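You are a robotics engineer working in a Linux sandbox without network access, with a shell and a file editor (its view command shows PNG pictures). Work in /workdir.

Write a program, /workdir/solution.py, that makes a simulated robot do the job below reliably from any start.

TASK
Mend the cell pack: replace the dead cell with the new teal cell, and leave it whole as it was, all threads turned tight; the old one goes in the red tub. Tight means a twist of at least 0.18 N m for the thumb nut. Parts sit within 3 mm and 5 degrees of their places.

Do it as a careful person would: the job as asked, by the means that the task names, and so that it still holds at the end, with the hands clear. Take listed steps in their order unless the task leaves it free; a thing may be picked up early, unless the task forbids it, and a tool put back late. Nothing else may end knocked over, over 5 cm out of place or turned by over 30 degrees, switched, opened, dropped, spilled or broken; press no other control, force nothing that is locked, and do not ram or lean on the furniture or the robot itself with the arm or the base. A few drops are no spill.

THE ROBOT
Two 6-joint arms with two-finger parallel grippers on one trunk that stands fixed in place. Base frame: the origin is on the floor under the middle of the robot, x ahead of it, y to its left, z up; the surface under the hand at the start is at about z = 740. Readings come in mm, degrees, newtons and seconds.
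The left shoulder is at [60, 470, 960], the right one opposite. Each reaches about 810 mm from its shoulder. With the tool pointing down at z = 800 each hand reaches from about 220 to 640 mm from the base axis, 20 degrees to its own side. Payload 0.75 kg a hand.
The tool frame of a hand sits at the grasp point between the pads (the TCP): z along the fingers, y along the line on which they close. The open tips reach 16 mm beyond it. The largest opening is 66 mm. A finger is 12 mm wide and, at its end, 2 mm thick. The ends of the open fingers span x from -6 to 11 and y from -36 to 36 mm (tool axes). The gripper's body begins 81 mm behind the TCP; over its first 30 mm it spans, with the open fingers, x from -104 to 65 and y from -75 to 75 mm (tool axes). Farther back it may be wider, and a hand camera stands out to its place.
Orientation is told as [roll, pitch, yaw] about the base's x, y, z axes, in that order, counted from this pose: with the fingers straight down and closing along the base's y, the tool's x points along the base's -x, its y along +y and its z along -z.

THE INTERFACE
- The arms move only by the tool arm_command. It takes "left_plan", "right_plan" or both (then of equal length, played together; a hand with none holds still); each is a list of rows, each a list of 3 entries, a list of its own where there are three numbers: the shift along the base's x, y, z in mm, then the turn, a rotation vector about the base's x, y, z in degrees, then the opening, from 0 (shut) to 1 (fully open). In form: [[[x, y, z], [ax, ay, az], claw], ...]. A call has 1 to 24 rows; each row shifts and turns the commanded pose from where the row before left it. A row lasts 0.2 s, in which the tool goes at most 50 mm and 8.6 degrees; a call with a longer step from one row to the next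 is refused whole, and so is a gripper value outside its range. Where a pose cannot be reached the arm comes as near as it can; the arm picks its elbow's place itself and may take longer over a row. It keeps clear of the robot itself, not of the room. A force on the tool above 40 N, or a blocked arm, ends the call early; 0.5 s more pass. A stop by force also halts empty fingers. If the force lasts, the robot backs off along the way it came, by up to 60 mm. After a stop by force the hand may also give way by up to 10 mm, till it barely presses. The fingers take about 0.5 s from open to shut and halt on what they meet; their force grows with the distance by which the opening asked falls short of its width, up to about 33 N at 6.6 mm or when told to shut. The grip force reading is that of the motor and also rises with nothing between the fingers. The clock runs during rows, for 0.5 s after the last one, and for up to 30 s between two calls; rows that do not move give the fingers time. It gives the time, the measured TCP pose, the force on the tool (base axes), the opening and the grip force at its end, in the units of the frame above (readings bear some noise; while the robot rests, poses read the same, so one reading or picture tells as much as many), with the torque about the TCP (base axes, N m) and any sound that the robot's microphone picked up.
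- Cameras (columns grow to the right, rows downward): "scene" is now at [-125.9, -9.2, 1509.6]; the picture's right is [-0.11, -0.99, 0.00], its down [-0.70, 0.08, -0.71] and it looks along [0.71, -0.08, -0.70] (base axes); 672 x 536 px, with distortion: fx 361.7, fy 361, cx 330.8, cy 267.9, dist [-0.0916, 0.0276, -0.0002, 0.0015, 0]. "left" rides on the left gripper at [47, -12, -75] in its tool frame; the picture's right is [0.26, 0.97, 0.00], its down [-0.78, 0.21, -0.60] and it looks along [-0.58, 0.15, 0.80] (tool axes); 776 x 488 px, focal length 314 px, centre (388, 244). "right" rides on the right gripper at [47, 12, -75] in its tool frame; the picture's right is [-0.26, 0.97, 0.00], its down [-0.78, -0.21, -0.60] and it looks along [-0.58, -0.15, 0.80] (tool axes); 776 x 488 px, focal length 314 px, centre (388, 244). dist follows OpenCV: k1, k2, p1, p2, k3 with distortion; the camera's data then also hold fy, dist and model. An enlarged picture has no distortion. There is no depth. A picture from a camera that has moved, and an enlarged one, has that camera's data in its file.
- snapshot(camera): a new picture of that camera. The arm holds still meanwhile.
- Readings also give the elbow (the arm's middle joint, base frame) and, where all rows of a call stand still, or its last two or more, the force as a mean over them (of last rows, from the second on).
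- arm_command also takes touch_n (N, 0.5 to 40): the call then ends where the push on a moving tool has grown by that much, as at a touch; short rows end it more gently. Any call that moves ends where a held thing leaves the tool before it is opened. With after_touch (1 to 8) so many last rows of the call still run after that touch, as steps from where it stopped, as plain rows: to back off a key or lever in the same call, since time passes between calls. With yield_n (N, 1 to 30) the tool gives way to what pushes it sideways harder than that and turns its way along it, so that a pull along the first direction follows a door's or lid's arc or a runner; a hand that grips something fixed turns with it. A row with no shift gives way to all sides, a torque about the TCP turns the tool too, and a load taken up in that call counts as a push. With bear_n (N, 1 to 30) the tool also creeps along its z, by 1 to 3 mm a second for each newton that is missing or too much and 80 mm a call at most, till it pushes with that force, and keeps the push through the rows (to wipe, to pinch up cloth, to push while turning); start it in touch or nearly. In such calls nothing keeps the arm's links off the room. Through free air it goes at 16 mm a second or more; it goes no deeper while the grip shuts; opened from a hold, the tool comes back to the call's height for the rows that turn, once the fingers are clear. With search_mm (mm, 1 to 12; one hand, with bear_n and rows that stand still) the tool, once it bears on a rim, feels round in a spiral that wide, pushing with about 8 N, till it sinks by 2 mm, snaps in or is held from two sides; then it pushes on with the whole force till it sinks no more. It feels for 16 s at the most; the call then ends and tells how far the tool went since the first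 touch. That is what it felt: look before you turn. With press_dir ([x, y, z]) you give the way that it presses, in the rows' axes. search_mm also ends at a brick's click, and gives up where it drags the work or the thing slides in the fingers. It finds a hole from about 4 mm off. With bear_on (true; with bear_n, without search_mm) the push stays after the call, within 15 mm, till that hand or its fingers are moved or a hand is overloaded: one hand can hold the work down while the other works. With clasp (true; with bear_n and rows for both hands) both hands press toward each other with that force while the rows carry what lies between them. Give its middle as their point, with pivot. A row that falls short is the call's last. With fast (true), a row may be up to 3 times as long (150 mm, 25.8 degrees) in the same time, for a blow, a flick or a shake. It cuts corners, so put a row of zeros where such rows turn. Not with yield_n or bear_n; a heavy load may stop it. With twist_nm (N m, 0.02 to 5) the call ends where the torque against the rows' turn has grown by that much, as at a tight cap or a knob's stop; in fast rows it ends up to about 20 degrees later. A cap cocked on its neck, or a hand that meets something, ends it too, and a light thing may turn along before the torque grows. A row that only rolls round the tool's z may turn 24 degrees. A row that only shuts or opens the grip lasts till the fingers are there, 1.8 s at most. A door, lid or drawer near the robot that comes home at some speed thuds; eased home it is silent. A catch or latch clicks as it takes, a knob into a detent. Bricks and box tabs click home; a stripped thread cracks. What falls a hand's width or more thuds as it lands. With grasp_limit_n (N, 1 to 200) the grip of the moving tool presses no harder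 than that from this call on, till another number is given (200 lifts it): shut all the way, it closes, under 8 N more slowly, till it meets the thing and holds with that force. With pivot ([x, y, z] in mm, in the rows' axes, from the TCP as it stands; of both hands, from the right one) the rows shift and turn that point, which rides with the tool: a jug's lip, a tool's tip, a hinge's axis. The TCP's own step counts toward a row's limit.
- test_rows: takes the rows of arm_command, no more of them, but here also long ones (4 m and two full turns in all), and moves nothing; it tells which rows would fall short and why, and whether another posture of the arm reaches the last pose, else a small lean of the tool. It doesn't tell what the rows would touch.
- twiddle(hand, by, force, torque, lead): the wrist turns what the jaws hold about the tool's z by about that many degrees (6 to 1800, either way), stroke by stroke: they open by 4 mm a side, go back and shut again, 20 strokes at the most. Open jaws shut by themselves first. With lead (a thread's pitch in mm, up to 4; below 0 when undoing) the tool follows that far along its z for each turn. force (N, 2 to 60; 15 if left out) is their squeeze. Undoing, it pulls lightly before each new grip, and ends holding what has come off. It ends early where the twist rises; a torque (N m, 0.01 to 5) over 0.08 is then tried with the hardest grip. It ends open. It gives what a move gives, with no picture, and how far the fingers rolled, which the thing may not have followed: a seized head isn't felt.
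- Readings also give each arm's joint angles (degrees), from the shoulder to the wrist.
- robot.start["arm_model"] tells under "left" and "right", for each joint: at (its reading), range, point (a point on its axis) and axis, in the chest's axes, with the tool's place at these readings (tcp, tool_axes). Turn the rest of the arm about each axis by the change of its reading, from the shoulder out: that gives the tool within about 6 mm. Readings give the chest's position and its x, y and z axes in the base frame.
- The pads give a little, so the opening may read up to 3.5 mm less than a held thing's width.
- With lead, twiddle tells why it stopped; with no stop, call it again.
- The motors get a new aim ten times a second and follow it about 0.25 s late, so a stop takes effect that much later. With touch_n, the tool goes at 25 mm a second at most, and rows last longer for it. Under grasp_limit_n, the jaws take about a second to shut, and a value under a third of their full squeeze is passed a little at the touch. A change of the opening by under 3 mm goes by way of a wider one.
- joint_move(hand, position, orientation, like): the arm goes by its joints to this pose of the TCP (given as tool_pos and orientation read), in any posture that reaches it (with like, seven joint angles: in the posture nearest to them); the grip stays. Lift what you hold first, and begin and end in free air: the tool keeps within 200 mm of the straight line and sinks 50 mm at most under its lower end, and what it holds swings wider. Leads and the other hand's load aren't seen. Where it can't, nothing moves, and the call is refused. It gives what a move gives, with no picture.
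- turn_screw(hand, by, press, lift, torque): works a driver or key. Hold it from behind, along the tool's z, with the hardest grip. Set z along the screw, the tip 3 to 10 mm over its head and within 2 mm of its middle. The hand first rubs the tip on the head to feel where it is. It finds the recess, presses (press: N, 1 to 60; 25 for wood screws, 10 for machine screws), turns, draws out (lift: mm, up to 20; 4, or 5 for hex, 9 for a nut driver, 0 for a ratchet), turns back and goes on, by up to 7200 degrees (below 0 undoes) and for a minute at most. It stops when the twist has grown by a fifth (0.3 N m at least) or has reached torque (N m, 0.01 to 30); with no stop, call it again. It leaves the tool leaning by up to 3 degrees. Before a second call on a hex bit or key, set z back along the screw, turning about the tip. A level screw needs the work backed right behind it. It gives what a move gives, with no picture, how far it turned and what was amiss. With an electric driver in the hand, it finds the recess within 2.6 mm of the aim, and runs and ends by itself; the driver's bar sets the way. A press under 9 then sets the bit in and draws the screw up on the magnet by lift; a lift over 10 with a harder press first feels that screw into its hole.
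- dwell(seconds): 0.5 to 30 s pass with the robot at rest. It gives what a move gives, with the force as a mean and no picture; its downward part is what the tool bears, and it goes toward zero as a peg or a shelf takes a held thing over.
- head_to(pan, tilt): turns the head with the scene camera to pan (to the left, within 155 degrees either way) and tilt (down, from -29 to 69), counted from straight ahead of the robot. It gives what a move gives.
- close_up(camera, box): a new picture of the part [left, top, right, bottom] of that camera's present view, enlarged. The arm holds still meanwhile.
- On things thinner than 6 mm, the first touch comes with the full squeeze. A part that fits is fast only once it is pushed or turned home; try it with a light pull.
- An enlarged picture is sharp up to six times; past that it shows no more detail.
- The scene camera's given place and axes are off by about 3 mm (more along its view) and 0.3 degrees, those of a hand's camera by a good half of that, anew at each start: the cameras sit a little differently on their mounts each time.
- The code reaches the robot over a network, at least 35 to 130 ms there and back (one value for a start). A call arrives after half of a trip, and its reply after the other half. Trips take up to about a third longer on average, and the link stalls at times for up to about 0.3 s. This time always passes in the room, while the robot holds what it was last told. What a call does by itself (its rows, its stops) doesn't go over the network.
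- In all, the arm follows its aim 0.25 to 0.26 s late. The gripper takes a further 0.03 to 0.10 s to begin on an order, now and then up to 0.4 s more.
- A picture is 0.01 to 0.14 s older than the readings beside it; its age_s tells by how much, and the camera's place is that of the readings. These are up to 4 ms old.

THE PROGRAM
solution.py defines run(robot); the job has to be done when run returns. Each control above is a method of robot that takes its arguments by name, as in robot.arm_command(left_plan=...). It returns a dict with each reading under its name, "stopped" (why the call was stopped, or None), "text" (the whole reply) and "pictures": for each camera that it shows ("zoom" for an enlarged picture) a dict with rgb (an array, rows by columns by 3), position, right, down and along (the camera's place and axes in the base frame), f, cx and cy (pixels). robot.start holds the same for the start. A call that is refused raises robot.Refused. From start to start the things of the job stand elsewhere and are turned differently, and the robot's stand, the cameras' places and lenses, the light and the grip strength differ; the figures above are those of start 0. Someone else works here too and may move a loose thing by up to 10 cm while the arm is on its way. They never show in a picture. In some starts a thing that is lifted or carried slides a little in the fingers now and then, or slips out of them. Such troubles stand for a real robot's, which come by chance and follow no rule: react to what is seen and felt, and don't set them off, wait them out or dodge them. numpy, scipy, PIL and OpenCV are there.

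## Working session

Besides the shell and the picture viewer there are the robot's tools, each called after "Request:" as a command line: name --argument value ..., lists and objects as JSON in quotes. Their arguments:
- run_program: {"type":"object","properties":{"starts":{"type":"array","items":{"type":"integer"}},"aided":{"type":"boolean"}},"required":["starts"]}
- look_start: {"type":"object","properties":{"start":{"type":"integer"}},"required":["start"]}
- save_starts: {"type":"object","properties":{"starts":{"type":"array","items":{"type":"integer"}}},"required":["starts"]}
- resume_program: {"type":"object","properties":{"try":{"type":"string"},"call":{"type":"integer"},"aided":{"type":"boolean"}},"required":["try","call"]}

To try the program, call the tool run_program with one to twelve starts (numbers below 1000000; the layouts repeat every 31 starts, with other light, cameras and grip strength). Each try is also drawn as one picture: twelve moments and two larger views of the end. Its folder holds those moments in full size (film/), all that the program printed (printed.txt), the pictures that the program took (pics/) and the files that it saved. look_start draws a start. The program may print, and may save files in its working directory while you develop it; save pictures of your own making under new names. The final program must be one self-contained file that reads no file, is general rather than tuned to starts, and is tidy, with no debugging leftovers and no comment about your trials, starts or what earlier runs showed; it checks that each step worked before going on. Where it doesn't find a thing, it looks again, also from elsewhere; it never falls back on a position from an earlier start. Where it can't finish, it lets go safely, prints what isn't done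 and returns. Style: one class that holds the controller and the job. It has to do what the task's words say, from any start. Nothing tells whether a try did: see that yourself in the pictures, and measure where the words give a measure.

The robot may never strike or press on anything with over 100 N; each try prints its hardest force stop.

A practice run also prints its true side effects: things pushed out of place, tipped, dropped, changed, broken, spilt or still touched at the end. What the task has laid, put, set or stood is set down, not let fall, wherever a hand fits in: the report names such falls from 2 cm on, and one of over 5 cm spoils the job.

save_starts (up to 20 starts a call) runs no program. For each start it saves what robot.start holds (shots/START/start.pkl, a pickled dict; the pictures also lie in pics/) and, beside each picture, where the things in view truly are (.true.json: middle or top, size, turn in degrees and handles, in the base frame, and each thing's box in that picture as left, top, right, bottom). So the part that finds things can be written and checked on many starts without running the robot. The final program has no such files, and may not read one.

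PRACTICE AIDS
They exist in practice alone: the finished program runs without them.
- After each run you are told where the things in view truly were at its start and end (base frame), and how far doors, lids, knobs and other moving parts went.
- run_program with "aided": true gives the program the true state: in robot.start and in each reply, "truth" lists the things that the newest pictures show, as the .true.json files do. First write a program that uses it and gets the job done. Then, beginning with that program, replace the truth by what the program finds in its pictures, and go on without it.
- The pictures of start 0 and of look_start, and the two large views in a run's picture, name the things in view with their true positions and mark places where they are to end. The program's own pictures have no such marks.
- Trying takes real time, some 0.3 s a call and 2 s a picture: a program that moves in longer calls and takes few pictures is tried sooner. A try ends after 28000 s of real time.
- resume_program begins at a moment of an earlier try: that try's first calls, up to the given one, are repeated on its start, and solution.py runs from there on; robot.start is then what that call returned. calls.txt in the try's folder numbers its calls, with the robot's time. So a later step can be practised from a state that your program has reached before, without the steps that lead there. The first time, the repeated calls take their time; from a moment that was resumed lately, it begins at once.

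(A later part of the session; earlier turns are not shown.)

```bash
cd /workdir && cat src/g_handle.py
```

```text
    # ------------------------------------------------------------ handling

    def look_at(self, hand, point, turn=0):
        """A picture of a point from a hand above it, or as near as the hand comes, turned by so much."""
        self.make_way(hand)
        shoulder = self.arms[hand].shoulder
        yaw = heading(point - shoulder) + turn
        spot = apply(yawed(yaw, point), (-55, 0, 0))
        spot = shoulder + (spot - shoulder) * min(1, HANDY / self.reach(spot, hand))
        short = norm((point - spot)[:2]) - 55
        self.travel(hand, tool_at((*spot[:2], CEILING + 35), heading(point - spot), min(short / 8, 25)))
        return self.look(hand)

    def bringing(self, hand, place):
        """The tool's pose that brings the held thing to this place."""
        return place @ inv(self.where(self.held(hand))) @ self.where(hand)

    def hover(self, hand, name, hold):
        """Bring the open jaws above a thing, and see that it lies still."""
        if hold is None:
            raise Mishap("the %s cannot be gripped where it is" % name, name)
        self.make_way(hand)
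        self.grip(hand, KINDS[name].girth + (19 if "cell" in name and self.things[name].on else 22))
        self.travel(hand, self.where(name) @ hold)
        if self.where(hand)[2, 3] > (self.where(name) @ hold)[2, 3] + 55:
            self.confirm(self.look(hand), self.things[name].on or name)
            self.move(hand, raised(self.where(name) @ hold, 35), 20)
        if all(self.confirm(self.look(hand), name) > 2.5 for _ in range(4)):
            raise Mishap("the %s does not lie still" % name, name)

    def descend(self, hand, goal):
        way = gap(goal, self.where(hand))
        if norm(way[:2]) > 6:
            self.move(hand, raised(goal, -way[2]), 8)
        if way[2] < -6:
            self.move(hand, raised(goal, 1), 8)
        self.settle(hand, goal, 1.2)

    def seize(self, hand, name, hold):
        """Close the jaws on a thing, with the tool at this pose in its frame."""
        self.hover(hand, name, hold)
        self.descend(hand, self.where(name) @ hold)
        if abs(self.grip(hand, 0) - KINDS[name].girth) > 3.5:
            raise Mishap("the jaws have missed the %s" % name, name)
        if self.things[name].on is None:
            view = self.look(hand)
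            if not self.check_grip(view, name):
                raise Mishap("the %s has moved before the jaws shut" % name, name)
            if name == "new cell" and tilt(self.where(name)) > 45:
                self.check_poles(view, name)

    def pick(self, hand, name, hold):
        """Take a thing from the table, or draw it straight up off the pack."""
        self.seize(hand, name, hold)
        guided = self.things[name].on == "pack"
        self.hand_over(name, hand, [1] * 6)
        if guided:
            self.move(hand, raised(self.where(hand), 58 if "cell" in name else 36), 4, free=False)
        self.rise(hand)
        self.check_grip(self.look(hand), name)

    def fetch(self, name, leans, onward):
        """Pick a loose thing up in the easiest way; onward(hand, hold) gives the cost of what is to follow."""
        def plan(hands):
            options = []
            for hand, lean in itertools.product(hands, leans):
                cost, hold = self.best_grip(hand, name, grips(name, [lean]))
                if hold is not None:
                    options.append((cost + abs(lean) / 40 + 2 * (hand != self.main), (hand, hold)))
            return cheapest(options, lambda option: onward(*option))[1] or (self.main, None)

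        self.confirm(self.look_at(self.main, self.where(name)[:3, 3]), name)
        hand, hold = plan(HANDS)
        if hand != self.main:
            self.calibrate(hand)
            hand, hold = plan([hand])
        self.pick(hand, name, hold)
        return hand

    def let_go(self, hand, onto):
        """Open the jaws and draw them up off the thing."""
        self.relax(hand)
        self.hand_over(self.held(hand), onto, [1] * 6)
        self.grip(hand, self.reading[hand + "_opening"] + 17)
        self.move(hand, raised(self.where(hand), 35), 8)

    def put_down(self, hand, place):
        """Lower the held thing, from above its place, till it rests there, and let go."""
        self.move(hand, raised(self.bringing(hand, place), 25), 20)
        self.check_grip(self.look(hand), self.held(hand))
        goal = self.bringing(hand, place)
        self.move(hand, raised(goal, 8), 6)
        self.settle(hand, raised(goal, 8), 3)
        self.move(hand, raised(goal, -3), 2.5, free=False)
        self.let_go(hand, None)

    def lay_aside(self, hand):
        """Set the held thing down on a free part of the table."""
        name = self.held(hand)
        place = self.best_spot(hand, name, inv(self.where(name)) @ self.where(hand))[1]
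        if place is None:
            raise RuntimeError("there is no room for the %s" % name)
        self.travel(hand, self.bringing(hand, place))
        self.put_down(hand, place)
        rest = self.where(name)
        self.note(name, None, yawed(heading(rest[:3, 0]), (*rest[:2, 3], TABLE)), [1, 1, 0.1, 0.1, 0.1, 1])
        self.confirm(self.look(hand), name)

    def rub(self, hand, goal, radius):
        """Lead the tool round the goal in a widening spiral, and back to it."""
        spiral = [pose(yawed(50 * i)[:3, 0] * radius * (i + 8) / 28) @ goal for i in range(21)]
        path = [self.solve(hand, stop) for stop in spiral + [goal]]
        self.follow(hand, [angles for angles in path if angles is not None], free=False)

    def dip(self, hand, goal, beyond, half_length):
        """Pass downward through the goal by the shoulder alone, so that no other joint slips astray."""
        def shouldered(angles, drop):
            return angles + np.eye(6)[1] * drop / -way[2]

        angles = self.line(hand, goal, 25)[-1]
        way = np.radians(np.cross(self.true_tool(hand, angles)[1][3:, 1],
                                  apply(goal, (0, 0, beyond)) - self.arms[hand].shoulder))
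        weights = np.diag([1, 1, 0.22, 0.3, 0.3, np.radians(half_length)])
        weights[:2, 2] = -way[:2] / way[2]
        self.settle(hand, self.true_tool(hand, shouldered(angles, -4))[0], 0.55, beyond, weights)
        angles = self.arms[hand].angles
        drop = self.where(hand)[2, 3] - goal[2, 3] + 7
        self.follow(hand, np.linspace(angles, shouldered(angles, drop), 8)[1:], free=False)

    def seat(self, hand, place, entry):
        """Fit the held part to its place on the pack; so far above that place it meets its guide."""
        def goal(height):
            return self.bringing(hand, self.where("pack") @ raised(place, height))

        def height():
            return self.off_place(name)[2]

        name = self.held(hand)
        half_length = KINDS[name].points[:, 0].max()
        # From right above, a long part would hide the pack from the hand's camera.
        self.travel(hand, goal(entry) @ pose((0, -45 * (half_length > 50), 0)))
        self.confirm(self.look(hand), "pack")
        self.travel(hand, goal(entry))
        for _ in range(6):
            self.move(hand, goal(entry + 6), 10)
            view = self.look(hand)
            self.check_grip(view, name)
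            self.see(view, "pack")
            self.dip(hand, goal(entry), self.load(hand)[:, 2].max(), half_length)
            if height() > entry - 3.5:
                self.rub(hand, goal(entry - 4), 5)
            if height() < entry - 3.5:
                break
        else:
            raise Mishap("the %s does not find its seat" % name)
        if name not in NUTS:
            self.move(hand, goal(-4), 3, free=False)
            if height() > 2:
                self.rub(hand, goal(-6), 3)
        self.let_go(hand, "pack")
        self.note(name, "pack", raised(place, max(height(), 0)), [0.6, 0.6, 1.5, 0.6, 0.6, 0.6])
        self.confirm(self.look(hand), name)
        if not self.is_seated(name):
            raise Mishap("the %s has not gone home" % name)

    def is_seated(self, name):
        return self.things[name].on == "pack" and norm(self.off_place(name)[:3]) < (8.5 if name in NUTS else 2.5)

    def stroke(self, hand, name, height, way, **options):
        """Swing the open jaws back, shut them on a nut so far above its place and turn it by nearly a turn.

        Way 1 undoes the nut and -1 does it up. Gives whether the stroke ran to its end.
        """
        arm = self.arms[hand]
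        self.roll(hand, 40, -164 * way, 16)
        over = self.places[name][:3, 3] + (0, 0, 21 + height)
        goal = self.where("pack") @ tool_at(over, heading(-(inv(self.where("pack")) @ self.where(hand))[:3, 0]))
        if norm(gap(goal, self.where(hand)) * (1, 1, 0.7, 0.6, 0.6, 0)) > 2.4:
            self.descend(hand, goal)
            self.relax(hand)
        else:
            self.command(hand, [arm.aim + 0.6 * (self.line(hand, goal, 25)[-1] - arm.angles)])
        done = self.roll(hand, 0, 164 * way, 24, **options)
        if abs(self.reading[hand + "_opening"] - KINDS[name].girth) > 3.5:
            raise Mishap("the jaws have missed the %s" % name)
        return done

    def relax(self, hand):
        """Take the lead against friction out of the aims: rolling would shake the arm toward it."""
        arm = self.arms[hand]
        self.command(hand, [arm.angles + self.trailing(hand, arm.angles)[0]])
```

```bash
cd /workdir && cat src/h_job.py
```

```text
    # ------------------------------------------------------------ the job's steps

    def survey(self):
        """Find the things of the job and map the table."""
        self.note("pack", None, pose(), [1] * 6)
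        self.note("good cells", "pack", pose((0, 0, 13)), [0.01] * 6, row_shape(SOCKETS))
        for name, place in self.places.items():
            self.note(name, "pack", place, [0.01] * 6)
        for name in ("pack", "tub", "new cell"):
            self.find(name)
        self.map_table()
        self.main = min(HANDS, key=lambda hand: self.reach(self.where("pack")[:3, 3], hand))

    def inspect_pack(self):
        """Look at the pack from several sides, which calibrates the arm, and pick out the dead cell."""
        evidence = [[] for _ in SOCKETS]
        for x, turn in ((0, 0), (50, 80), (0, 20), (-50, -80)):
            view = self.look_at(self.main, apply(self.where("pack"), (x, 0, 80)), turn)
            self.see_fingers(view)
            if not self.see(view, "pack"):
                self.confirm(view, "pack")
            self.map_hidden(view)
            evidence = [old + new for old, new in zip(evidence, self.tealness(view))]
        scores = [np.median(values) if len(values) > 8 else np.inf for values in evidence]
        dead = SOCKETS[int(np.argmin(scores))]
        if min(scores) > np.median(scores) - 0.25:
            raise Mishap("no cell looks dead")
        self.places["dead cell"] = self.places["new cell"] = pose((dead, 0, 13))
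        self.note("dead cell", "pack", self.places["dead cell"], [0.01] * 6)
        self.things["good cells"].solids = row_shape(x for x in SOCKETS if x != dead)

    def shift_pack(self, place):
        """Slide the whole pack, held by its cover, to this place."""
        hand = self.main
        for _ in range(4):
            if norm(gap(place, self.where("pack"))) < 18:
                return
            others = self.obstacles("pack")
            hold = min(grips("pack"), key=lambda grip: sum(
                self.strain(hand, "pack", stop, grip, others) for stop in (self.where("pack"), place)))
            self.seize(hand, "pack", hold)
            hold = inv(self.where("pack")) @ self.where(hand)
            self.move(hand, raised(place @ hold, 3), 5, free=False)
            self.relax(hand)
            rest = self.where(hand) @ inv(hold)
            self.note("pack", None, yawed(heading(rest[:3, 0]), (*rest[:2, 3], TABLE)), [3, 3, 0.01, 0.01, 0.01, 2])
            self.grip(hand, 52)
            self.rise(hand)
            self.confirm(self.look(hand), "pack")
        raise Mishap("the pack does not slide to its place")

    def bring_pack_near(self):
        self.home = self.where("pack") if self.home is None else self.home
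        self.reserved = {}
        self.shift_pack(self.best_for_pack())
        for name in ("cover", "board"):
            place = self.best_spot(self.main, name, grips(name)[0])[1]
            self.reserved.update({} if place is None else {name: place})

    def make_handy(self, name):
        """Have a loose part upright on the table, where the main hand can take it from straight above."""
        for _ in range(4):
            if self.things[name].on in HANDS:
                self.lay_aside(self.things[name].on)
            if tilt(self.where(name)) < 20 and self.best_grip(self.main, name, grips(name))[0] < 10:
                return
            self.fetch(name, range(0, 64, 3), lambda hand, hold: self.best_spot(hand, name, hold)[0])
        raise Mishap("the %s is still hard to get at" % name)

    def calibrate(self, hand):
        for name, turn in (("tub", 0), ("tub", 60), ("pack", 0)):
            view = self.look_at(hand, self.where(name)[:3, 3], turn)
            self.see_fingers(view)
            if not sum(self.see(view, other) for other in ("tub", "pack")):
                raise Mishap("the %s is not where it was" % name, name)

    def unscrew(self, name):
        """Undo a nut and lift it off its stud, watching that the pack stays behind."""
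        def stud():
            return apply(self.where("pack"), self.places[name][:3, 3])

        hand = self.main
        height = self.reach_for_nut(name)
        for count in range(max(round((THREAD + 0.9 - height) / STROKE), 2)):
            self.stroke(hand, name, min(height + STROKE * count, THREAD - 1), 1)
        self.confirm(self.zoom(stud(), 400), "pack")
        low, before = self.where(hand), stud()
        self.move(hand, raised(low, 10), 2.5, free=False)
        self.loosen("pack", [2, 2, 0, 0, 0, 1])
        stays = self.see(self.zoom(stud(), 400), "pack") and norm(stud() - before) < 1.5
        if not stays or self.where(hand)[2, 3] < low[2, 3] + 4:
            self.move(hand, raised(low, -3), 2.5, free=False)
            raise Mishap("the %s is still on its thread" % name)
        self.note(name, hand, inv(grips(name)[0]), [1] * 6)
        self.rise(hand)
        self.roll(hand, 0, 0, 12)
        self.check_grip(self.look(hand), name)

    def reach_for_nut(self, name):
        """Bring the open jaws above a nut on its stud; gives how far it is above its place."""
        if self.reach(self.where(name)[:3, 3]) > HANDY + 35:
            self.shift_pack(self.best_for_pack())
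        self.loosen(name, [0.3, 0.3, 2, 0, 0, 0])
        self.hover(self.main, name, self.best_grip(self.main, name, grips(name))[1])
        self.relax(self.main)
        return self.off_place(name)[2]

    def take_off(self, name):
        """Take a part off the pack and lay it on the table."""
        if self.things[name].on == "pack" and name in NUTS:
            self.unscrew(name)
        elif self.things[name].on == "pack":
            self.pick(self.main, name, self.best_grip(self.main, name, grips(name))[1])
        if self.held(self.main):
            self.lay_aside(self.main)

    def discard_cell(self):
        """Draw the dead cell out and lay it in the tub."""
        name = "dead cell"
        if name not in self.things:
            return
        if self.things[name].on == "pack":
            self.pick(self.main, name, self.best_grip(self.main, name, grips(name, step=180))[1])
        elif self.things[name].on is None:
            self.fetch(name, (0, 30, 60, 90, -90), lambda *_: 0)
        hand = self.things[name].on
        for _ in range(2):
            self.confirm(self.zoom(self.where("tub")[:3, 3], 330), "tub")
            place = self.best_in_tub(hand, name)
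            if place is None:
                raise RuntimeError("the tub is out of reach")
            self.travel(hand, self.bringing(hand, self.where("tub") @ place))
        self.put_down(hand, self.where("tub") @ place)
        self.find(name)
        if name in self.things:
            raise Mishap("the dead cell has missed the tub")

    def put_on(self, name):
        """Fetch a part from the table and fit it to the pack."""
        hand, place = self.main, self.places[name]
        is_round = KINDS[name].step < 180
        if self.is_seated(name):
            return
        if self.things[name].on not in (hand, "pack"):
            self.make_handy(name)
        if not self.held(hand):
            then = None if is_round else self.where("pack") @ place
            self.pick(hand, name, self.best_grip(hand, name, grips(name), then)[1])
        if is_round:
            hold, others = inv(self.where(name)) @ self.where(hand), self.obstacles("pack")
            yaws = np.array([0, 180]) + 90 * (name in NUTS) - heading(-hold[:3, 0])
            place = min((place @ yawed(yaw) for yaw in yaws),
                        key=lambda turned: self.strain(hand, name, self.where("pack") @ turned, hold, others))
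        self.seat(hand, place, (SPACER_TOP if name == "new cell" else STUD_TOP) - place[2, 3])

    def tighten(self, name):
        """Run a nut down till it stiffens; a fresh grip must then soon meet the full twist."""
        hand, arm = self.main, self.arms[self.main]
        for twist in (0.15, TIGHT, TIGHT, TIGHT):
            height = self.reach_for_nut(name)
            strokes = 0
            while self.stroke(hand, name, max(height - STROKE * strokes - 1, 0), -1, twist_nm=twist):
                strokes += 1
                if strokes > 12:
                    raise Mishap("the %s does not take its thread" % name)
            firm = twist == TIGHT and strokes == 0 and arm.angles[5] * arm.sense > 100
            self.grip(hand, 44)
            self.rise(hand)
            self.note(name, "pack", self.places[name], [0.5, 0.5, 1.5, 0.5, 0.5, 0.5])
            self.confirm(self.look(hand), name)
            if firm and self.off_place(name)[2] < 2:
                return
        raise Mishap("the %s does not get tight" % name)

    def put_pack_back(self):
        self.shift_pack(self.home)

    def persist(self, step, *arguments, mishap=None):
        """Carry out a step, trying again after a mishap."""
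        for _ in range(6):
            try:
                if mishap:
                    self.recover(mishap)
                return step(*arguments)
            except Mishap as trouble:
                mishap = trouble
                print("%s; trying again" % mishap)
        raise RuntimeError(str(mishap))

    def recover(self, mishap):
        for hand, arm in self.arms.items():
            if not self.held(hand) and arm.claw == 0:
                self.grip(hand, self.reading[hand + "_opening"] + 17)
            self.rise(hand)
        if mishap.lost:
            self.find(mishap.lost)

    def steps(self):
        return [("find the things", self.survey),
                ("pick out the dead cell", self.inspect_pack),
                ("bring the pack within reach", self.bring_pack_near),
                ("bring the new cell within reach", self.make_handy, "new cell"),
                *[("take off the " + name, self.take_off, name) for name in NUTS + ("cover", "board")],
                ("put the dead cell in the tub", self.discard_cell),
                *[("fit the " + name, self.put_on, name) for name in ("new cell", "board", "cover")],
                *[(verb + name, step, name) for name in NUTS
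                  for verb, step in (("fit the ", self.put_on), ("tighten the ", self.tighten))],
                ("put the pack back", self.put_pack_back),
                ("clear the hands", self.clear_hands)]

    def clear_hands(self):
        for hand in filter(self.held, HANDS):
            self.lay_aside(hand)
        self.make_way()

    def mend(self):
        """Do the job; if a step fails for good, tell what is left undone and lay down what is held."""
        steps = self.steps()
        try:
            while steps:
                self.persist(*steps[0][1:])
                steps.pop(0)
            print("The pack is mended.")
        except (RuntimeError, self.robot.Refused) as reason:
            print("Stopped: %s. Not done: %s." % (reason, "; ".join(step[0] for step in steps)))
            with contextlib.suppress(RuntimeError, self.robot.Refused):
                self.persist(self.clear_hands, mishap=Mishap(reason))


def run(robot):
    Mender(robot).mend()
```

```bash
cd /workdir && cat src/a_geom.py src/b_models.py
```

```text
"""Mend the cell pack: swap its dead cell for the new one and screw it shut again.

The arms' readings are degrees off, so all fine work goes by sight: the outlines of simple
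solid models are fitted to the pictures, and one Kalman filter holds the errors of both arms
and all cameras together with the poses of the parts.
Lengths are in mm and angles in degrees; a pose is a 4 x 4 matrix.
"""
import contextlib
import itertools
from types import SimpleNamespace

import cv2
import numpy as np
from numpy.linalg import inv, norm
from scipy.spatial import cKDTree
from scipy.spatial.transform import Rotation

TABLE = 740.0
HANDS = ("left", "right")
JOINTS = [0, 1, 3, 4, 5, 6]                              # the readings that belong to real joints
SLACK = np.array([0.18, 0.15, 0.48, 0.12, 0.2, 0.2])     # by so much a joint trails its command
SCATTER = np.array([0.1, 0.15, 0.2, 0.12, 0.15, 0.15])   # and by so much it stops at random
REBASED = [4, 4, 4, 0.7, 0.7, 1.5]                       # how roughly the aim is known after a stop
DRIFT = np.array([0.3, 0.3, 0.3, 0.1, 0.1, 0.1])         # what the calibration leaves unexplained
FIT_FLOOR = [0.1, 0.1, 0.1, 0.05, 0.05, 0.05]            # no fit is trusted further than this
NUDGED = [7, 7, 0, 0, 0, 4]                              # so far a thing may be pushed on the table
SLIPPED = [5, 5, 3, 6, 6, 4]                             # and so far it may slide in the fingers
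SPAN = 66.0                                              # the jaws' largest opening
TIP = 16.0                                               # the fingertips, beyond the TCP
PAD = 2.6                                                # the fingers' middle, along the tool's x
WRIST = 200.0                                            # the wrist, behind the TCP
STRETCH = 592.0                                          # the wrist stays so near to the shoulder
HANDY = 535.0                                            # fine work is done within this reach
CEILING = TABLE + 135                                    # hands and loads travel above this
MAP = np.mgrid[100:900:4, -900:900:4, TABLE:TABLE + 1].reshape(3, -1).T
MAP_SHAPE, MAP_STEP = (200, 450), 4


class Mishap(Exception):
    """A step has gone wrong and may be tried again, once the thing that is lost (if any) has been found."""

    def __init__(self, what, lost=None):
        super().__init__(what)
        self.lost = lost


# ---------------------------------------------------------------- poses

def pose(shift=(0, 0, 0), turn=(0, 0, 0)):
    """The pose with this shift and this rotation vector."""
    result = np.eye(4)
    result[:3, :3] = cv2.Rodrigues(np.radians(np.asarray(turn, float)))[0]
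    result[:3, 3] = shift
    return result


def nudge(six):
    return pose(six[:3], six[3:])


def yawed(angle, shift=(0, 0, 0)):
    return pose(shift, (0, 0, angle))


def gap(to, start):
    """The shift and the rotation vector that lead from one pose to another, in outer axes."""
    turn = Rotation.from_matrix(to[:3, :3] @ start[:3, :3].T).as_rotvec(degrees=True)
    return np.concatenate([to[:3, 3] - start[:3, 3], turn])


def own_gap(to, start):
    """The same in the axes of the starting pose."""
    return gap(inv(start) @ to, np.eye(4))


def apply(frame, points):
    return np.asarray(points, float) @ frame[:3, :3].T + frame[:3, 3]


def raised(frame, height):
    return pose((0, 0, height)) @ frame


def heading(vector):
    return np.degrees(np.arctan2(vector[1], vector[0]))


def tilt(frame):
    return np.degrees(np.arccos(np.clip(frame[2, 2], -1, 1)))


def wrap(angle):
    return (angle + 180) % 360 - 180


def tool_at(point, yaw, lean=0):
    """The tool pointing down at a point, its fingers leaning toward the heading `yaw`."""
    return yawed(yaw, point) @ pose(turn=(0, 180 - lean, 0))


def aloft(tool, load):
    """The tool raised till its fingertips and its load (points in its frame) clear all things."""
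    return raised(tool, max(CEILING - apply(tool, np.r_[[(0, 0, TIP)], load])[:, 2].min(), 0))


def excess(value, free, unit):
    """A cost that grows as a value goes beyond what is free."""
    return (np.maximum(value - free, 0) / unit) ** 2


def cheapest(options, extra):
    """Of (cost, option) pairs, the least sum of cost and extra(option), with its option."""
    best, choice = np.inf, None
    for cost, option in sorted(options, key=lambda pair: pair[0]):
        if cost > 0.8 * best:
            break
        cost += extra(option)
        if cost < best:
            best, choice = cost, option
    return best, choice


# ---------------------------------------------------------------- the parts' shapes
# A solid is a row: round or not, lowest corner, highest corner, colour. A part's origin is the
# middle of its underside; the pack's x runs along the cells and its label lies toward -y.

COLOUR = dict(table=(165, 155, 135), plate=(88, 90, 102), tray=(58, 58, 64), label=(185, 160, 40),
              black=(42, 42, 44), steel=(135, 135, 135), teal=(30, 125, 120), brown=(85, 50, 30),
              white=(175, 170, 162), brass=(140, 105, 35), blue=(40, 52, 95), orange=(190, 95, 35),
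              slot=(115, 60, 30), nut=(50, 50, 54), hole=(15, 15, 15), red=(140, 50, 48),
              wall=(95, 32, 28), stud=(95, 95, 100), vague=(0, 0, 0))
POSTS = (-96.0, 96.0)
SOCKETS = (-65.0, -39.0, -13.0, 13.0, 39.0, 65.0)
STUD_TOP, SPACER_TOP = 108.0, 62.0
THREAD = 6.4     # a nut comes free when it has risen so far
TIGHT = 0.24     # the twist, in N m, with which it is done up
STROKE = 0.91    # and it rises so far in one stroke of the wrist


def block(colour, half_x, half_y, low, high, x=0.0, y=0.0):
    return (0, x - half_x, y - half_y, low, x + half_x, y + half_y, high) + COLOUR[colour]


def drum(colour, radius, low, high, x=0.0):
    return (1, x - radius, -radius, low, x + radius, radius, high) + COLOUR[colour]


def base_shape():
    solids = [block("vague", 117, 41, 0, 5), block("plate", 115.8, 40, 5, 8.4),
              block("plate", 115.1, 39.3, 5, 9.1), block("tray", 84.8, 15.5, 9.1, 13.1),
              block("label", 42, 7.65, 9.1, 9.2, y=-28.85)]
    for x in POSTS:
        solids += [drum("vague", 7, 9.1, 52, x), drum("white", 8, 52, 78, x), drum("vague", 4, 78, 78.05, x),
                   block("white", 6, 4.5, 52.5, 62, 0.86 * x),
                   drum("stud", 2.95, 78, 105, x), drum("vague", 3, 105, STUD_TOP, x)]
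    for x in SOCKETS:
        solids += [drum("black", 12.3, 13.1, 25.1, x), drum("white", 13.6, 52.5, 62, x),
                   drum("vague", 10, 62, 62.05, x)]
    return np.array(solids)


def cell_shape(colour, x=0.0):
    return np.array([drum(colour, 9, 0, 62.9, x), drum(colour, 8.1, 1, 64.1, x), drum("table", 8.3, -0.05, 0, x),
                     drum("white", 6.45, 64.1, 64.2, x), drum("vague", 5.2, 64.2, 65, x)])


def row_shape(sockets):
    return np.concatenate([cell_shape("teal", x) for x in sockets])


def board_shape():
    return np.array([drum("brass", 7.9, 0, 10, x) for x in POSTS]
                    + [drum("vague", 3.8, 10, 10.05, x) for x in POSTS]
                    + [block("blue", 87, 14, 2.9, 4.3), block("vague", 90, 7, 1, 2.9)]
                    + [block("steel", 6.3, 7, 4.3, 9.8, x, -8) for x in (22, 52)])


def cover_shape():
    return np.array([drum("orange", 10.8, 0, 9, x) for x in POSTS]
                    + [block("orange", 87.3, 17, 0.9, 7.75), block("orange", 86.5, 16.2, 0.1, 8.55)]
                    + [block("slot", 1.5, 10, 8.55, 8.6, 9 * i) for i in range(-7, 8)])


def nut_shape():
    return np.array([drum("nut", 6, 0, 4), drum("nut", 12.7, 4, 14.4), drum("hole", 3.15, 14.4, 14.45)])


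def tub_shape():
    solids = [block("red", 61, 51, 0, 4)]
    for side, (colour, low, high) in itertools.product((-1, 1), (("wall", 0, 33.8), ("red", 33.8, 33.9))):
        solids += [block(colour, 62, 2, low, high, y=50 * side), block(colour, 2, 52, low, high, 60 * side)]
    return np.array(solids)


def cloud(solids, step=4):
    """Points that fill the solids."""
    points = []
    for solid in np.asarray(solids):
        low, high = solid[1:4], solid[4:7]
        sides = [np.linspace(a, b, int((b - a) / step) + 2) for a, b in zip(low, high)]
        grid = np.stack(np.meshgrid(*sides), -1).reshape(-1, 3)
        inside = norm(grid[:, :2] - (low + high)[:2] / 2, axis=1) < (high - low)[0] / 2 + 1
        points.append(grid[inside] if solid[0] else grid)
    return np.concatenate(points)


def kind(solids, patches, girth=0.0, pinch=0.0, step=180, tilts=(0,)):
    """A kind of thing: the patches that give it away (colour, middle, length, width), its width in the jaws,
    which close at a height and at every step round it, and the tilts at which it comes to rest."""
    points = cloud(solids)
    rests = [pose(turn=(0, angle, 0)) for angle in tilts]
    return SimpleNamespace(solids=solids, points=points, patches=patches, girth=girth, pinch=pinch, step=step,
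                           rests=[raised(rest, -apply(rest, points)[:, 2].min()) for rest in rests])


def grips(name, leans=(0,), step=None):
    """The tool's poses, in a thing's frame, that grip it with the fingers leaning by these angles."""
    pinch = KINDS[name].pinch
    slope = -1 / 8 if "cell" in name else 1 / 30
    return [tool_at((0, 0, pinch + slope * abs(lean)), yaw, lean) @ pose((-1.5 * ("cell" in name), 0, -10))
            for lean in leans for yaw in range(0, 360, step or KINDS[name].step)]


def cell_kind(colour, look):
    return kind(cell_shape(colour), [(look, (0, 0, 32), 72, 19)], 16.5, 58, 15, (0, 90))


END_FOR_END = pose((0, 0, 64), (180, 0, 0))
NUTS = ("first nut", "second nut")
ROUND = NUTS + ("new cell", "dead cell")
KINDS = {
    "pack": kind(base_shape(), [((178, 105, 53), (0, 0, 95), 195, 40), ((148, 130, 52), (0, -29, 9), 84, 15)],
                 33, 91),
    "tub": kind(tub_shape(), [((125, 50, 45), (0, 0, 18), 140, 125)]),
    "new cell": cell_kind("teal", (42, 100, 92)),
    "dead cell": cell_kind("brown", (85, 58, 40)),
    "board": kind(board_shape(), [((42, 52, 85), (0, 0, 4), 174, 28)], 27.3, 4.5),
    "cover": kind(cover_shape(), [((178, 105, 53), (0, 0, 5), 210, 40)], 33, 7.5),
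    **dict.fromkeys(NUTS, kind(nut_shape(), [((46, 46, 48), (0, 0, 8), 35, 26)], 24, 9, 30))}

# A finger, with y counted from its gripping edge: its straight outlines, and two hulls round it.
FINGER_LINES = np.array([[(7.97, 2.95, 14), (13.25, 14.4, -12)], [(-2.81, 0.1, 14), (-18.69, 4.57, -30)],
                         [(6.5, -0.04, 16), (-1, -0.08, 16)]])
FINGER_HULLS = [np.array([(7.6, 0, 16), (7.6, 2.1, 16), (-2.1, 0, 16), (19, 5.5, -38.5), (18.6, 26, -38.5),
                          (-33, 8.5, -70), (-33, 24, -70), (20, 7, -70), (20, 24, -70)]),
                np.array([(x, y, z) for y in (6, 24.5)
                          for x, z in ((19, -38.5), (26.5, -45), (29, -51), (27, -57), (21, -62))])]

FINGER = np.concatenate([np.linspace(a, b, 8) for hull in FINGER_HULLS for a, b in zip(hull, np.roll(hull, 3, 0))])
PALM = cloud([block("black", 67, 75, -111, -81, -37), block("black", 16, 30, -100, -68, 52),
              block("black", 35, 40, -WRIST, -111)], 16)
JOINT = cloud([drum("black", 40, -35, 35)], 20)


def on_fingers(points, opening):
    """Points of a finger, in the tool's frame, for either finger."""
    return [(points + (0, opening / 2, 0)) * (1, side, 1) for side in (-1, 1)]
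```

```bash
cd /workdir && cat src/d_state.py src/d_then_find.py
```

```text
class Mender:
    """The controller and the job."""

    def __init__(self, robot):
        self.robot = robot
        self.reading = robot.start
        self.state, self.doubt, self.slots = np.zeros(0), np.zeros((0, 0)), {}
        self.things = {}
        self.arms = {}
        self.head = None                    # the head camera's latest whole picture
        self.ground = self.unseen = None    # where the table is free, and where it lies hidden
        self.clutter = None                 # what else may stand on it
        self.reserved = {}                  # the places kept free for the long parts
        self.home = None                    # where the pack was found
        self.main = None                    # the hand that works on the pack
        self.places = {"board": pose((0, 0, 78)), "cover": pose((0, 0, 88)),
                       **{nut: pose((x, 0, 97)) for nut, x in zip(NUTS, POSTS)}}
        self.forget("scene", [4, 4, 6, 0.35, 0.35, 0.35])
        for hand in HANDS:
            self.add_arm(hand)

    # ------------------------------------------------------------ what is known

    def forget(self, key, spread):
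        """Make a part of the filter's state unknown to within this spread, adding it if it is new."""
        if key not in self.slots:
            self.slots[key] = np.arange(len(spread)) + len(self.state)
            self.state = np.pad(self.state, (0, len(spread)))
            self.doubt = np.pad(self.doubt, (0, len(spread)))
        slot = self.slots[key]
        self.state[slot] = self.doubt[slot] = self.doubt[:, slot] = 0
        self.loosen(key, spread)

    def covariance(self, key, spread):
        """A thing's spread is given in the base's axes."""
        axes = np.kron(np.eye(2), self.where(key)[:3, :3]) if key in self.things else np.eye(len(spread))
        return axes.T * np.square(spread) @ axes

    def loosen(self, key, spread):
        """Grow less sure of a part of the state."""
        self.doubt[np.ix_(self.slots[key], self.slots[key])] += self.covariance(key, spread)

    def add_arm(self, hand):
        start = self.robot.start
        model = start["arm_model"][hand]
        chest = pose(start["chest position"])
        chest[:3, :3] = np.array(start["chest axes"]).T
        tool = pose(model["tcp"])
        tool[:3, :3] = Rotation.from_matrix(np.array(model["tool_axes"]).T).as_matrix()
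        axes = np.array(model["axis"])[JOINTS] @ chest[:3, :3].T
        zero = np.array(model["at"])[JOINTS]
        self.arms[hand] = arm = SimpleNamespace(
            axes=axes / norm(axes, axis=1, keepdims=True), points=apply(chest, np.array(model["point"])[JOINTS]),
            shoulder=apply(chest, model["point"][1]), limits=np.array(model["range"])[JOINTS],
            zero=zero, tool=chest @ tool, angles=zero, aim=zero, offset=np.zeros(6), claw=1.0,
            unsure=np.diag(np.square([0.5] * 6 + REBASED)),
            sense=-np.sign(axes[0, 2]), sent=raised(tool_at(start[hand + "_tool_pos"], 0), 10),
            mount=inv(self.read_tool(hand)) @ self.camera_pose(start["pictures"][hand]))
        self.forget((hand, "joints"), [2, 1.5, 2, 4, 3, 3])
        self.forget((hand, "sag"), [0.5, 0.5, 0.3, 0.3])
        self.forget((hand, "stand"), [1, 1, 1.5, 0.2, 0.2, 0.01])
        self.forget((hand, "mount"), [2, 2, 2, 0.2, 0.2, 0.2])
        self.forget((hand, "drift"), DRIFT)
        # The joints' errors turn the hand by degrees, but shift it by millimetres only.
        rates = self.rates(lambda: self.where(hand))[:3]
        shared = self.doubt @ rates.T
        self.doubt -= shared @ inv(rates @ shared + 36 * np.eye(3)) @ shared.T

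    def read_tool(self, hand):
        tool = pose(self.reading[hand + "_tool_pos"])
        tool[:3, :3] = Rotation.from_euler("xyz", self.reading[hand + "_orientation"], degrees=True).as_matrix()
        return tool @ pose(turn=(0, 180, 0))

    @staticmethod
    def camera_pose(picture):
        camera = pose(picture["position"])
        axes = np.array([picture["right"], picture["down"], picture["along"]]).T
        camera[:3, :3] = Rotation.from_matrix(axes).as_matrix()
        return camera

    def chain(self, hand, angles):
        """The tool's pose by the robot's own model, and its rates for each joint."""
        arm = self.arms[hand]
        link, axes, points = np.eye(4), [], []
        for axis, point, angle in zip(arm.axes, arm.points, angles - arm.zero):
            axes.append(link[:3, :3] @ axis)
            points.append(apply(link, point))
            joint = pose(turn=axis * angle)
            joint[:3, 3] = point - joint[:3, :3] @ point
            link = link @ joint
        tool, axes = link @ arm.tool, np.array(axes)
        return tool, np.hstack([np.radians(np.cross(axes, tool[:3, 3] - points)), axes]).T

    def true_tool(self, hand, angles):
        """Where the tool truly is at these readings, and its rates for each joint."""
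        errors = {key: self.state[self.slots[hand, key]] for key in ("joints", "sag", "stand", "drift")}
        levers = np.degrees(self.chain(hand, angles)[1][2, 1:5]) / (400, 400, 200, 200)
        tool, rates = self.chain(hand, angles + errors["joints"] + np.r_[0, errors["sag"] * levers, 0])
        shoulder = self.arms[hand].shoulder
        return pose(shoulder) @ nudge(errors["stand"]) @ pose(-shoulder) @ tool @ nudge(errors["drift"]), rates

    def where(self, name):
        """The pose of a hand or a thing."""
        if name is None:
            return np.eye(4)
        if name in HANDS:
            return self.true_tool(name, self.arms[name].angles)[0]
        thing = self.things[name]
        return self.where(thing.on) @ thing.pose @ nudge(self.state[self.slots[name]])

    def note(self, name, on, place, spread, solids=None):
        """Record that a thing is on the table (None), on the pack or in a hand, at a pose relative to it."""
        self.things[name] = SimpleNamespace(on=on, pose=place, solids=KINDS[name].solids if solids is None else solids)
        self.forget(name, spread)

    def hand_over(self, name, to, spread):
        self.note(name, to, inv(self.where(to)) @ self.where(name), spread)

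    def held(self, hand):
        return next((name for name, thing in self.things.items() if thing.on == hand), None)

    def off_place(self, name):
        """How far a part is from its place on the pack."""
        return own_gap(self.where(name), self.where("pack") @ self.places[name])

    def rates(self, measure):
        """How a pose changes, in its own axes, with each number of the state."""
        back, rates = inv(measure()), np.zeros((6, len(self.state)))
        for i in range(len(self.state)):
            self.state[i] += 1e-3
            change = back @ measure()
            self.state[i] -= 1e-3
            rates[:3, i] = change[:3, 3] * 1e3
            rates[3:, i] = np.degrees([change[2, 1], change[0, 2], change[1, 0]]) * 1e3
        return rates

    # ------------------------------------------------------------ looking

    def look(self, camera, box=None):
        """A picture, made ready for fitting."""
        if box is None:
            picture = self.robot.snapshot(camera=camera)["pictures"][camera]
        else:
            picture = self.robot.close_up(camera=camera, box=[int(side) for side in box])["pictures"]["zoom"]
        return self.make_view(camera, picture)

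    def zoom(self, point, width):
        """An enlarged picture from the head, so many mm wide at this point."""
        head = self.head
        ahead = apply(inv(self.camera_pose(head)), point)
        lens = np.array([[head["f"], 0, head["cx"]], [0, head.get("fy", head["f"]), head["cy"]], [0, 0, 1]])
        bend = np.array(head.get("dist", [0] * 5), float)
        spot = cv2.projectPoints(ahead[None], np.zeros(3), np.zeros(3), lens, bend)[0][0, 0]
        size = np.array(head["rgb"].shape[1::-1])
        half = size / 2 * np.clip(head["f"] * width / norm(ahead) / size[0], 1 / 6, 1)
        spot = np.clip(spot, half, size - half)
        return self.look("scene", np.r_[spot - half, spot + half])

    def turn_head(self, pan, down):
        self.take(self.robot.head_to(pan=float(pan), tilt=float(down)))
        self.head = self.robot.snapshot(camera="scene")["pictures"]["scene"]
        self.loosen("scene", [1, 1, 1, 0.1, 0.1, 0.1])

    def make_view(self, camera, picture):
        view = SimpleNamespace(camera=camera, given=self.camera_pose(picture), f=picture["f"],
                               centre=np.array([picture["cx"], picture["cy"]]) - 0.5,
                               smooth=cv2.GaussianBlur(np.asarray(picture["rgb"], np.float32), (0, 0), 0.8))
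        if "dist" in picture:
            lens = np.array([[view.f, 0, view.centre[0]], [0, picture["fy"], view.centre[1]], [0, 0, 1]])
            ideal = np.array([[view.f, 0, view.centre[0]], [0, view.f, view.centre[1]], [0, 0, 1]])
            view.smooth = cv2.undistort(view.smooth, lens, np.array(picture["dist"], float), None, ideal)
        shapes = []
        for hand in HANDS:
            tool, opening = self.where(hand), self.reading[hand + "_opening"]
            shapes += [apply(tool, finger) for hull in FINGER_HULLS for finger in on_fingers(hull, opening)]
            if hand != camera:
                forearm = np.r_[apply(tool, (0, 0, -WRIST)) + JOINT, self.reading[hand + "_elbow"] + JOINT]
                shapes += [apply(tool, PALM), forearm]
        view.hidden = silhouette(view, [apply(inv(self.eye(view)), shape) for shape in shapes], 6)
        return view

    def eye(self, view):
        """The true pose of the camera that has just taken this view."""
        if view.camera == "scene":
            return view.given @ nudge(self.state[self.slots["scene"]])
        hand = view.camera
        return self.where(hand) @ nudge(self.state[self.slots[hand, "mount"]]) @ self.arms[hand].mount

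    def learn(self, view, name, trace, least, stray=None):
        """Fit an outline; if at least this share of it matches, the state takes the result in.

        `stray` is the spread by which the thing may have been moved unnoticed.
        """
        def measure():
            return inv(self.eye(view)) @ self.where(name)

        rates = self.rates(measure)
        floor = np.diag(np.square(FIT_FLOOR))
        doubts = [rates @ self.doubt @ rates.T + floor]
        doubts += [doubts[0] + self.covariance(name, stray)] if stray else []
        result = fit(view, measure(), doubts, trace) or SimpleNamespace(merit=0, share=0)
        if result.share < least:
            return result
        if result.doubt is not doubts[0]:
            self.loosen(name, stray)
        shared, doubt = self.doubt @ rates.T, result.doubt
        gain, kept = shared @ inv(doubt), floor @ inv(doubt) @ own_gap(result.frame, measure())
        for _ in range(3):
            self.state += shared @ np.linalg.solve(doubt - 0.99 * floor, own_gap(result.frame, measure()) - kept)
        self.doubt -= gain @ (doubt - inv(inv(doubt) + result.knowledge)) @ gain.T
        self.doubt = (self.doubt + self.doubt.T) / 2
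        return result

    def tracer(self, view, name):
        """A function that gives the outline of a thing, with all that is on it, for a pose and spacing."""
        back, eye = inv(self.where(name)), inv(self.eye(view))
        own, others = [], []
        for other, thing in self.things.items():
            if name in (other, thing.on):
                own.append((back @ self.where(other), thing.solids))
            else:
                others.append((eye @ self.where(other), thing.solids))
        return lambda frame, spacing: outline(view, frame, own, others, spacing)

    def see(self, view, name, least=0.5, stray=None):
        """Whether the thing shows near where it is expected; what is known of it is brought up to date."""
        return self.learn(view, name, self.tracer(view, name), least, stray).share >= least

    def see_fingers(self, view):
        """Learn from the fingers' outlines how the camera sits on the hand."""
        opening = self.reading[view.camera + "_opening"]
        lines = np.concatenate(on_fingers(FINGER_LINES, opening))
        insides = np.repeat(on_fingers(np.array([PAD, 3, 0]), opening), 20 * len(FINGER_LINES), 0)
        points = np.concatenate([np.linspace(a, b, 20) for a, b in lines])
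        directions = np.repeat(lines[:, 1] - lines[:, 0], 20, 0)
        keys = colour_key(np.array([COLOUR["black"]]), np.array([COLOUR["steel"]])).repeat(len(points), 0)

        def trace(frame, _):
            normals = across(view, frame, points, directions)
            outward = pixels(view, apply(frame, points)) - pixels(view, apply(frame, insides))
            normals *= np.sign((normals * outward).sum(1, keepdims=True))
            return SimpleNamespace(points=points, normals=normals, keys=keys)

        self.learn(view, view.camera, trace, 0.7)


    # ------------------------------------------------------------ finding

    def covered(self, view, names, margin):
        """Where these things cover the picture."""
        frames = {name: inv(self.eye(view)) @ self.where(name) for name in names}
        return silhouette(view, [apply(frame, cloud([solid], 4 if solid[0] else 300))
                                 for name, frame in frames.items() for solid in self.things[name].solids], margin)

    def guesses(self, view, name):
        """For each patch of a thing's colour and size, the poses that it may have; the likeliest first."""
        eye, found = self.eye(view), []
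        lookalikes = {"pack", "good cells", *NUTS} - {name} if name in ROUND else ()
        unexplained = ~self.covered(view, lookalikes, 2)
        for rank, (colour, middle, length, width) in enumerate(KINDS[name].patches):
            for spots in blobs(coloured(view, colour) & unexplained):
                rays, poses, misfit = sight_lines(view, spots) @ eye[:3, :3].T, [], np.inf
                for rest in KINDS[name].rests:
                    at = apply(rest, middle)
                    flat = eye[:2, 3] + rays[:, :2] * (TABLE + at[2] - eye[2, 3]) / np.minimum(rays[:, 2:], -0.01)
                    centre, sides, angle = cv2.minAreaRect(flat.astype(np.float32))
                    angle += 90 * (sides[1] > sides[0])
                    turns = (0, 90) if name == "tub" else (0, 180)
                    poses += [yawed(angle + turn, centre + (TABLE,)) @ pose(-at * (1, 1, 0)) @ rest for turn in turns]
                    misfit = norm(np.log((np.sort(sides) + 1) / (width, length)))
                if misfit < 0.75 and 200 < poses[0][0, 3] < 850:
                    found.append((misfit + 0.5 * rank, poses))
        return [poses for _, poses in sorted(found, key=lambda guess: guess[0])]

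    def recognise(self, view, name, poses, before):
        """Whether a thing shows near one of these poses, from two sides once a hand is calibrated.

        Of poses that fit alike, it is taken to have the one that is upright and turned as it was before.
        """
        spread = [7, 7, 0.01, 0.01, 0.01, 5] if name in ("pack", "tub") else [7, 7, 4, 1, 1, 5]
        liking = [1 + 0.4 * place[2, 2] + 0.1 * place[:, 0] @ before[:, 0] for place in poses]
        merits, shares = np.zeros((2, len(poses)))
        if view.camera == "scene":
            view = self.zoom(poses[0][:3, 3] + (0, 0, 30), 330)
        for side in range(2 if self.main else 1):
            view = self.look_at(self.main, poses[0][:3, 3], 60) if side else view
            for i, place in enumerate(poses):
                self.note(name, None, place, spread)
                result = self.learn(view, name, self.tracer(view, name), np.inf)
                merits[i], shares[i] = merits[i] + result.merit * result.share, result.share
            if shares.max() < 0.55:
                return False
        self.note(name, None, poses[np.argmax(merits * liking)], spread)
        return self.see(view, name, 0.55)

    def search(self, name, point):
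        """Pictures to seek a thing in: of the point where a small one was, from the head, from the hands."""
        if self.main and name in ROUND:
            yield self.look_at(self.main, point)
        for pan, width in ((10, 1150), (0, 700), (32, 700), (-25, 1150)):
            self.make_way()
            self.turn_head(pan, 50)
            yield self.zoom(apply(self.camera_pose(self.head), (0, 0, 1000)), width)
        for hand, bearing in itertools.product(HANDS, (20, 45, 0, 65)):
            shoulder = self.arms[hand].shoulder
            yield self.look_at(hand, apply(yawed(-bearing * np.sign(shoulder[1]), shoulder), (520, 0, 0)))

    def is_on_pack(self, name):
        """Whether a part is seen at, or a little above, its place on the pack."""
        if norm(self.off_place(name)[:2]) > 40:
            return False
        self.note(name, None, pose(), [1] * 6)
        view = self.look_at(self.main, apply(self.where("pack"), self.places[name][:3, 3]))
        self.see(view, "pack", stray=NUDGED)
        self.note(name, "pack", self.places[name], [0.5, 0.5, 2, 0.5, 0.5, 0.5])
        return self.see(view, name, 0.7, [1, 1, 8, 1, 3, 1])

    def is_in_tub(self, name):
        self.make_way()
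        view = self.zoom(self.where("tub")[:3, 3], 330)
        self.confirm(view, "tub")
        inside = coloured(view, KINDS[name].patches[0][0]) & self.covered(view, ["tub"], 0)
        return sum(len(spots) for spots in blobs(morph(inside, cv2.MORPH_OPEN, 2))) > 300

    def find(self, name):
        """Find a thing where it belongs, or else search the table for it."""
        before = self.where(name) if name in self.things else pose()
        if name == "dead cell" and self.is_in_tub(name):
            del self.things[name]
        elif not (name in self.places and self.is_on_pack(name)
                  or any(self.recognise(view, name, poses, before) for view in self.search(name, before[:3, 3])
                         for poses in self.guesses(view, name)[:4])):
            raise RuntimeError("the %s is nowhere to be seen" % name)

    def on_map(self, view, image, height=0):
        """What a picture has at each square of the map, so far above the table."""
        ahead = apply(inv(self.eye(view)), MAP + (0, 0, height))
        seen, values = in_sight(view, ahead), np.zeros((len(MAP),) + image.shape[2:], image.dtype)
        values[seen] = image[tuple(pixels(view, ahead[seen]).round().astype(int).T[::-1])]
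        return values

    def bare_table(self, view):
        """Where a picture shows bare table or known things, where it shows known things, and where it is even."""
        logs = np.log(view.smooth + 10)
        even = morph(logs.mean(2), cv2.MORPH_GRADIENT, 1) < 0.07
        known = self.covered(view, self.things, 6)
        around = (norm(MAP - self.where("pack")[:3, 3], axis=1) < 170) & self.on_map(view, even & ~known)
        tones = cv2.GaussianBlur(logs - np.median(self.on_map(view, logs)[around], 0), (0, 0), 1)
        bare = even & (norm(tones - tones.mean(2, keepdims=True), axis=2) < 0.065) & (tones.mean(2) > -0.6)
        return larger(morph(~larger(~(bare | known), 90), cv2.MORPH_OPEN, 2), 3000), known, even

    def map_table(self):
        """Map from the head where the table is free or hidden, and how high all else on it can be."""
        view = self.zoom(self.where("pack")[:3, 3], 1200)
        bare, known, even = self.bare_table(view)
        self.ground = self.on_map(view, bare)
        self.unseen = self.on_map(view, known) & (self.obstacles().query(MAP, distance_upper_bound=15)[0] > 14)
        level = bare | larger(morph(~larger(~even, 90), cv2.MORPH_OPEN, 10), 5000)
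        standing, points = np.ones(len(MAP), bool), []
        for height in range(0, 260, 10):
            standing &= self.on_map(view, ~level, height)
            points.append(MAP[standing] + (0, 0, height))
        self.clutter = cKDTree(np.concatenate(points))

    def map_hidden(self, view):
        bare, known, _ = self.bare_table(view)
        self.unseen &= ~self.on_map(view, bare & ~known)

    def tealness(self, view):
        """For each socket, the evidence that its cell is teal."""
        eye = inv(self.eye(view))
        bodies = [(eye @ self.where(name), thing.solids) for name, thing in self.things.items()]
        scores = []
        for x in SOCKETS:
            axis = apply(eye @ self.where("pack"), np.linspace((x, 0, 0), (x, 0, 78), 80))
            depth, colour = cast(bodies, axis)
            hits = apply(inv(eye @ self.where("pack")), axis * np.minimum(depth, 2)[:, None])
            shows = in_sight(view, axis) & (colour == COLOUR["teal"]).all(1) & (np.abs(hits[:, 0] - x) < 10)
            red, green, _ = np.log(sample(view.smooth, pixels(view, axis)) + 10).T
            scores.append(list((green - red)[shows]))
        return scores

    def confirm(self, view, name):
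        """Bring the place of a thing up to date, and give how far it was off. The head looks if this view fails."""
        before, stray, least = self.where(name), NUDGED, 0.5
        if self.things[name].on == "pack":
            self.confirm(view, "pack")
            stray, least = [1, 1, 4, 1, 2, 0], 0.4
        else:
            self.loosen(name, [1, 1, 0, 0, 0, 0.5])
        seen = self.see(view, name, least, stray) or self.see(self.zoom(before[:3, 3], 400), name, least, stray)
        shift = norm(gap(self.where(name), before)[:3])
        if not seen or shift > 18 and self.things[name].on is None:
            raise Mishap("the %s is not where it was" % name, name)
        return shift

    def check_grip(self, view, name):
        """Measure how a thing now sits in the fingers; whether it was seen there."""
        self.loosen(name, [1, 1, 1, 2, 2, 2])
        return self.see(view, name, 0.45, SLIPPED)

    def check_poles(self, view, name):
        """Make sure of the end taken for a lying cell's top: only the plus end has a teal shoulder."""
        cell = inv(self.eye(view)) @ self.where(name)
        shoulder = [apply(cell @ yawed(heading(inv(cell)[:3, 3]) + side * angle), (7.5, 0, 64))
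                    for side in (-1, 1) for angle in range(95, 126, 5)]
        red, green, _ = np.log(sample(view.smooth, pixels(view, np.array(shoulder))) + 10).T
        if np.mean(green - red) < 0.25:
            self.note(name, None, self.where(name) @ END_FOR_END, [1] * 6)
            raise Mishap("the %s lies the other way round" % name)
```

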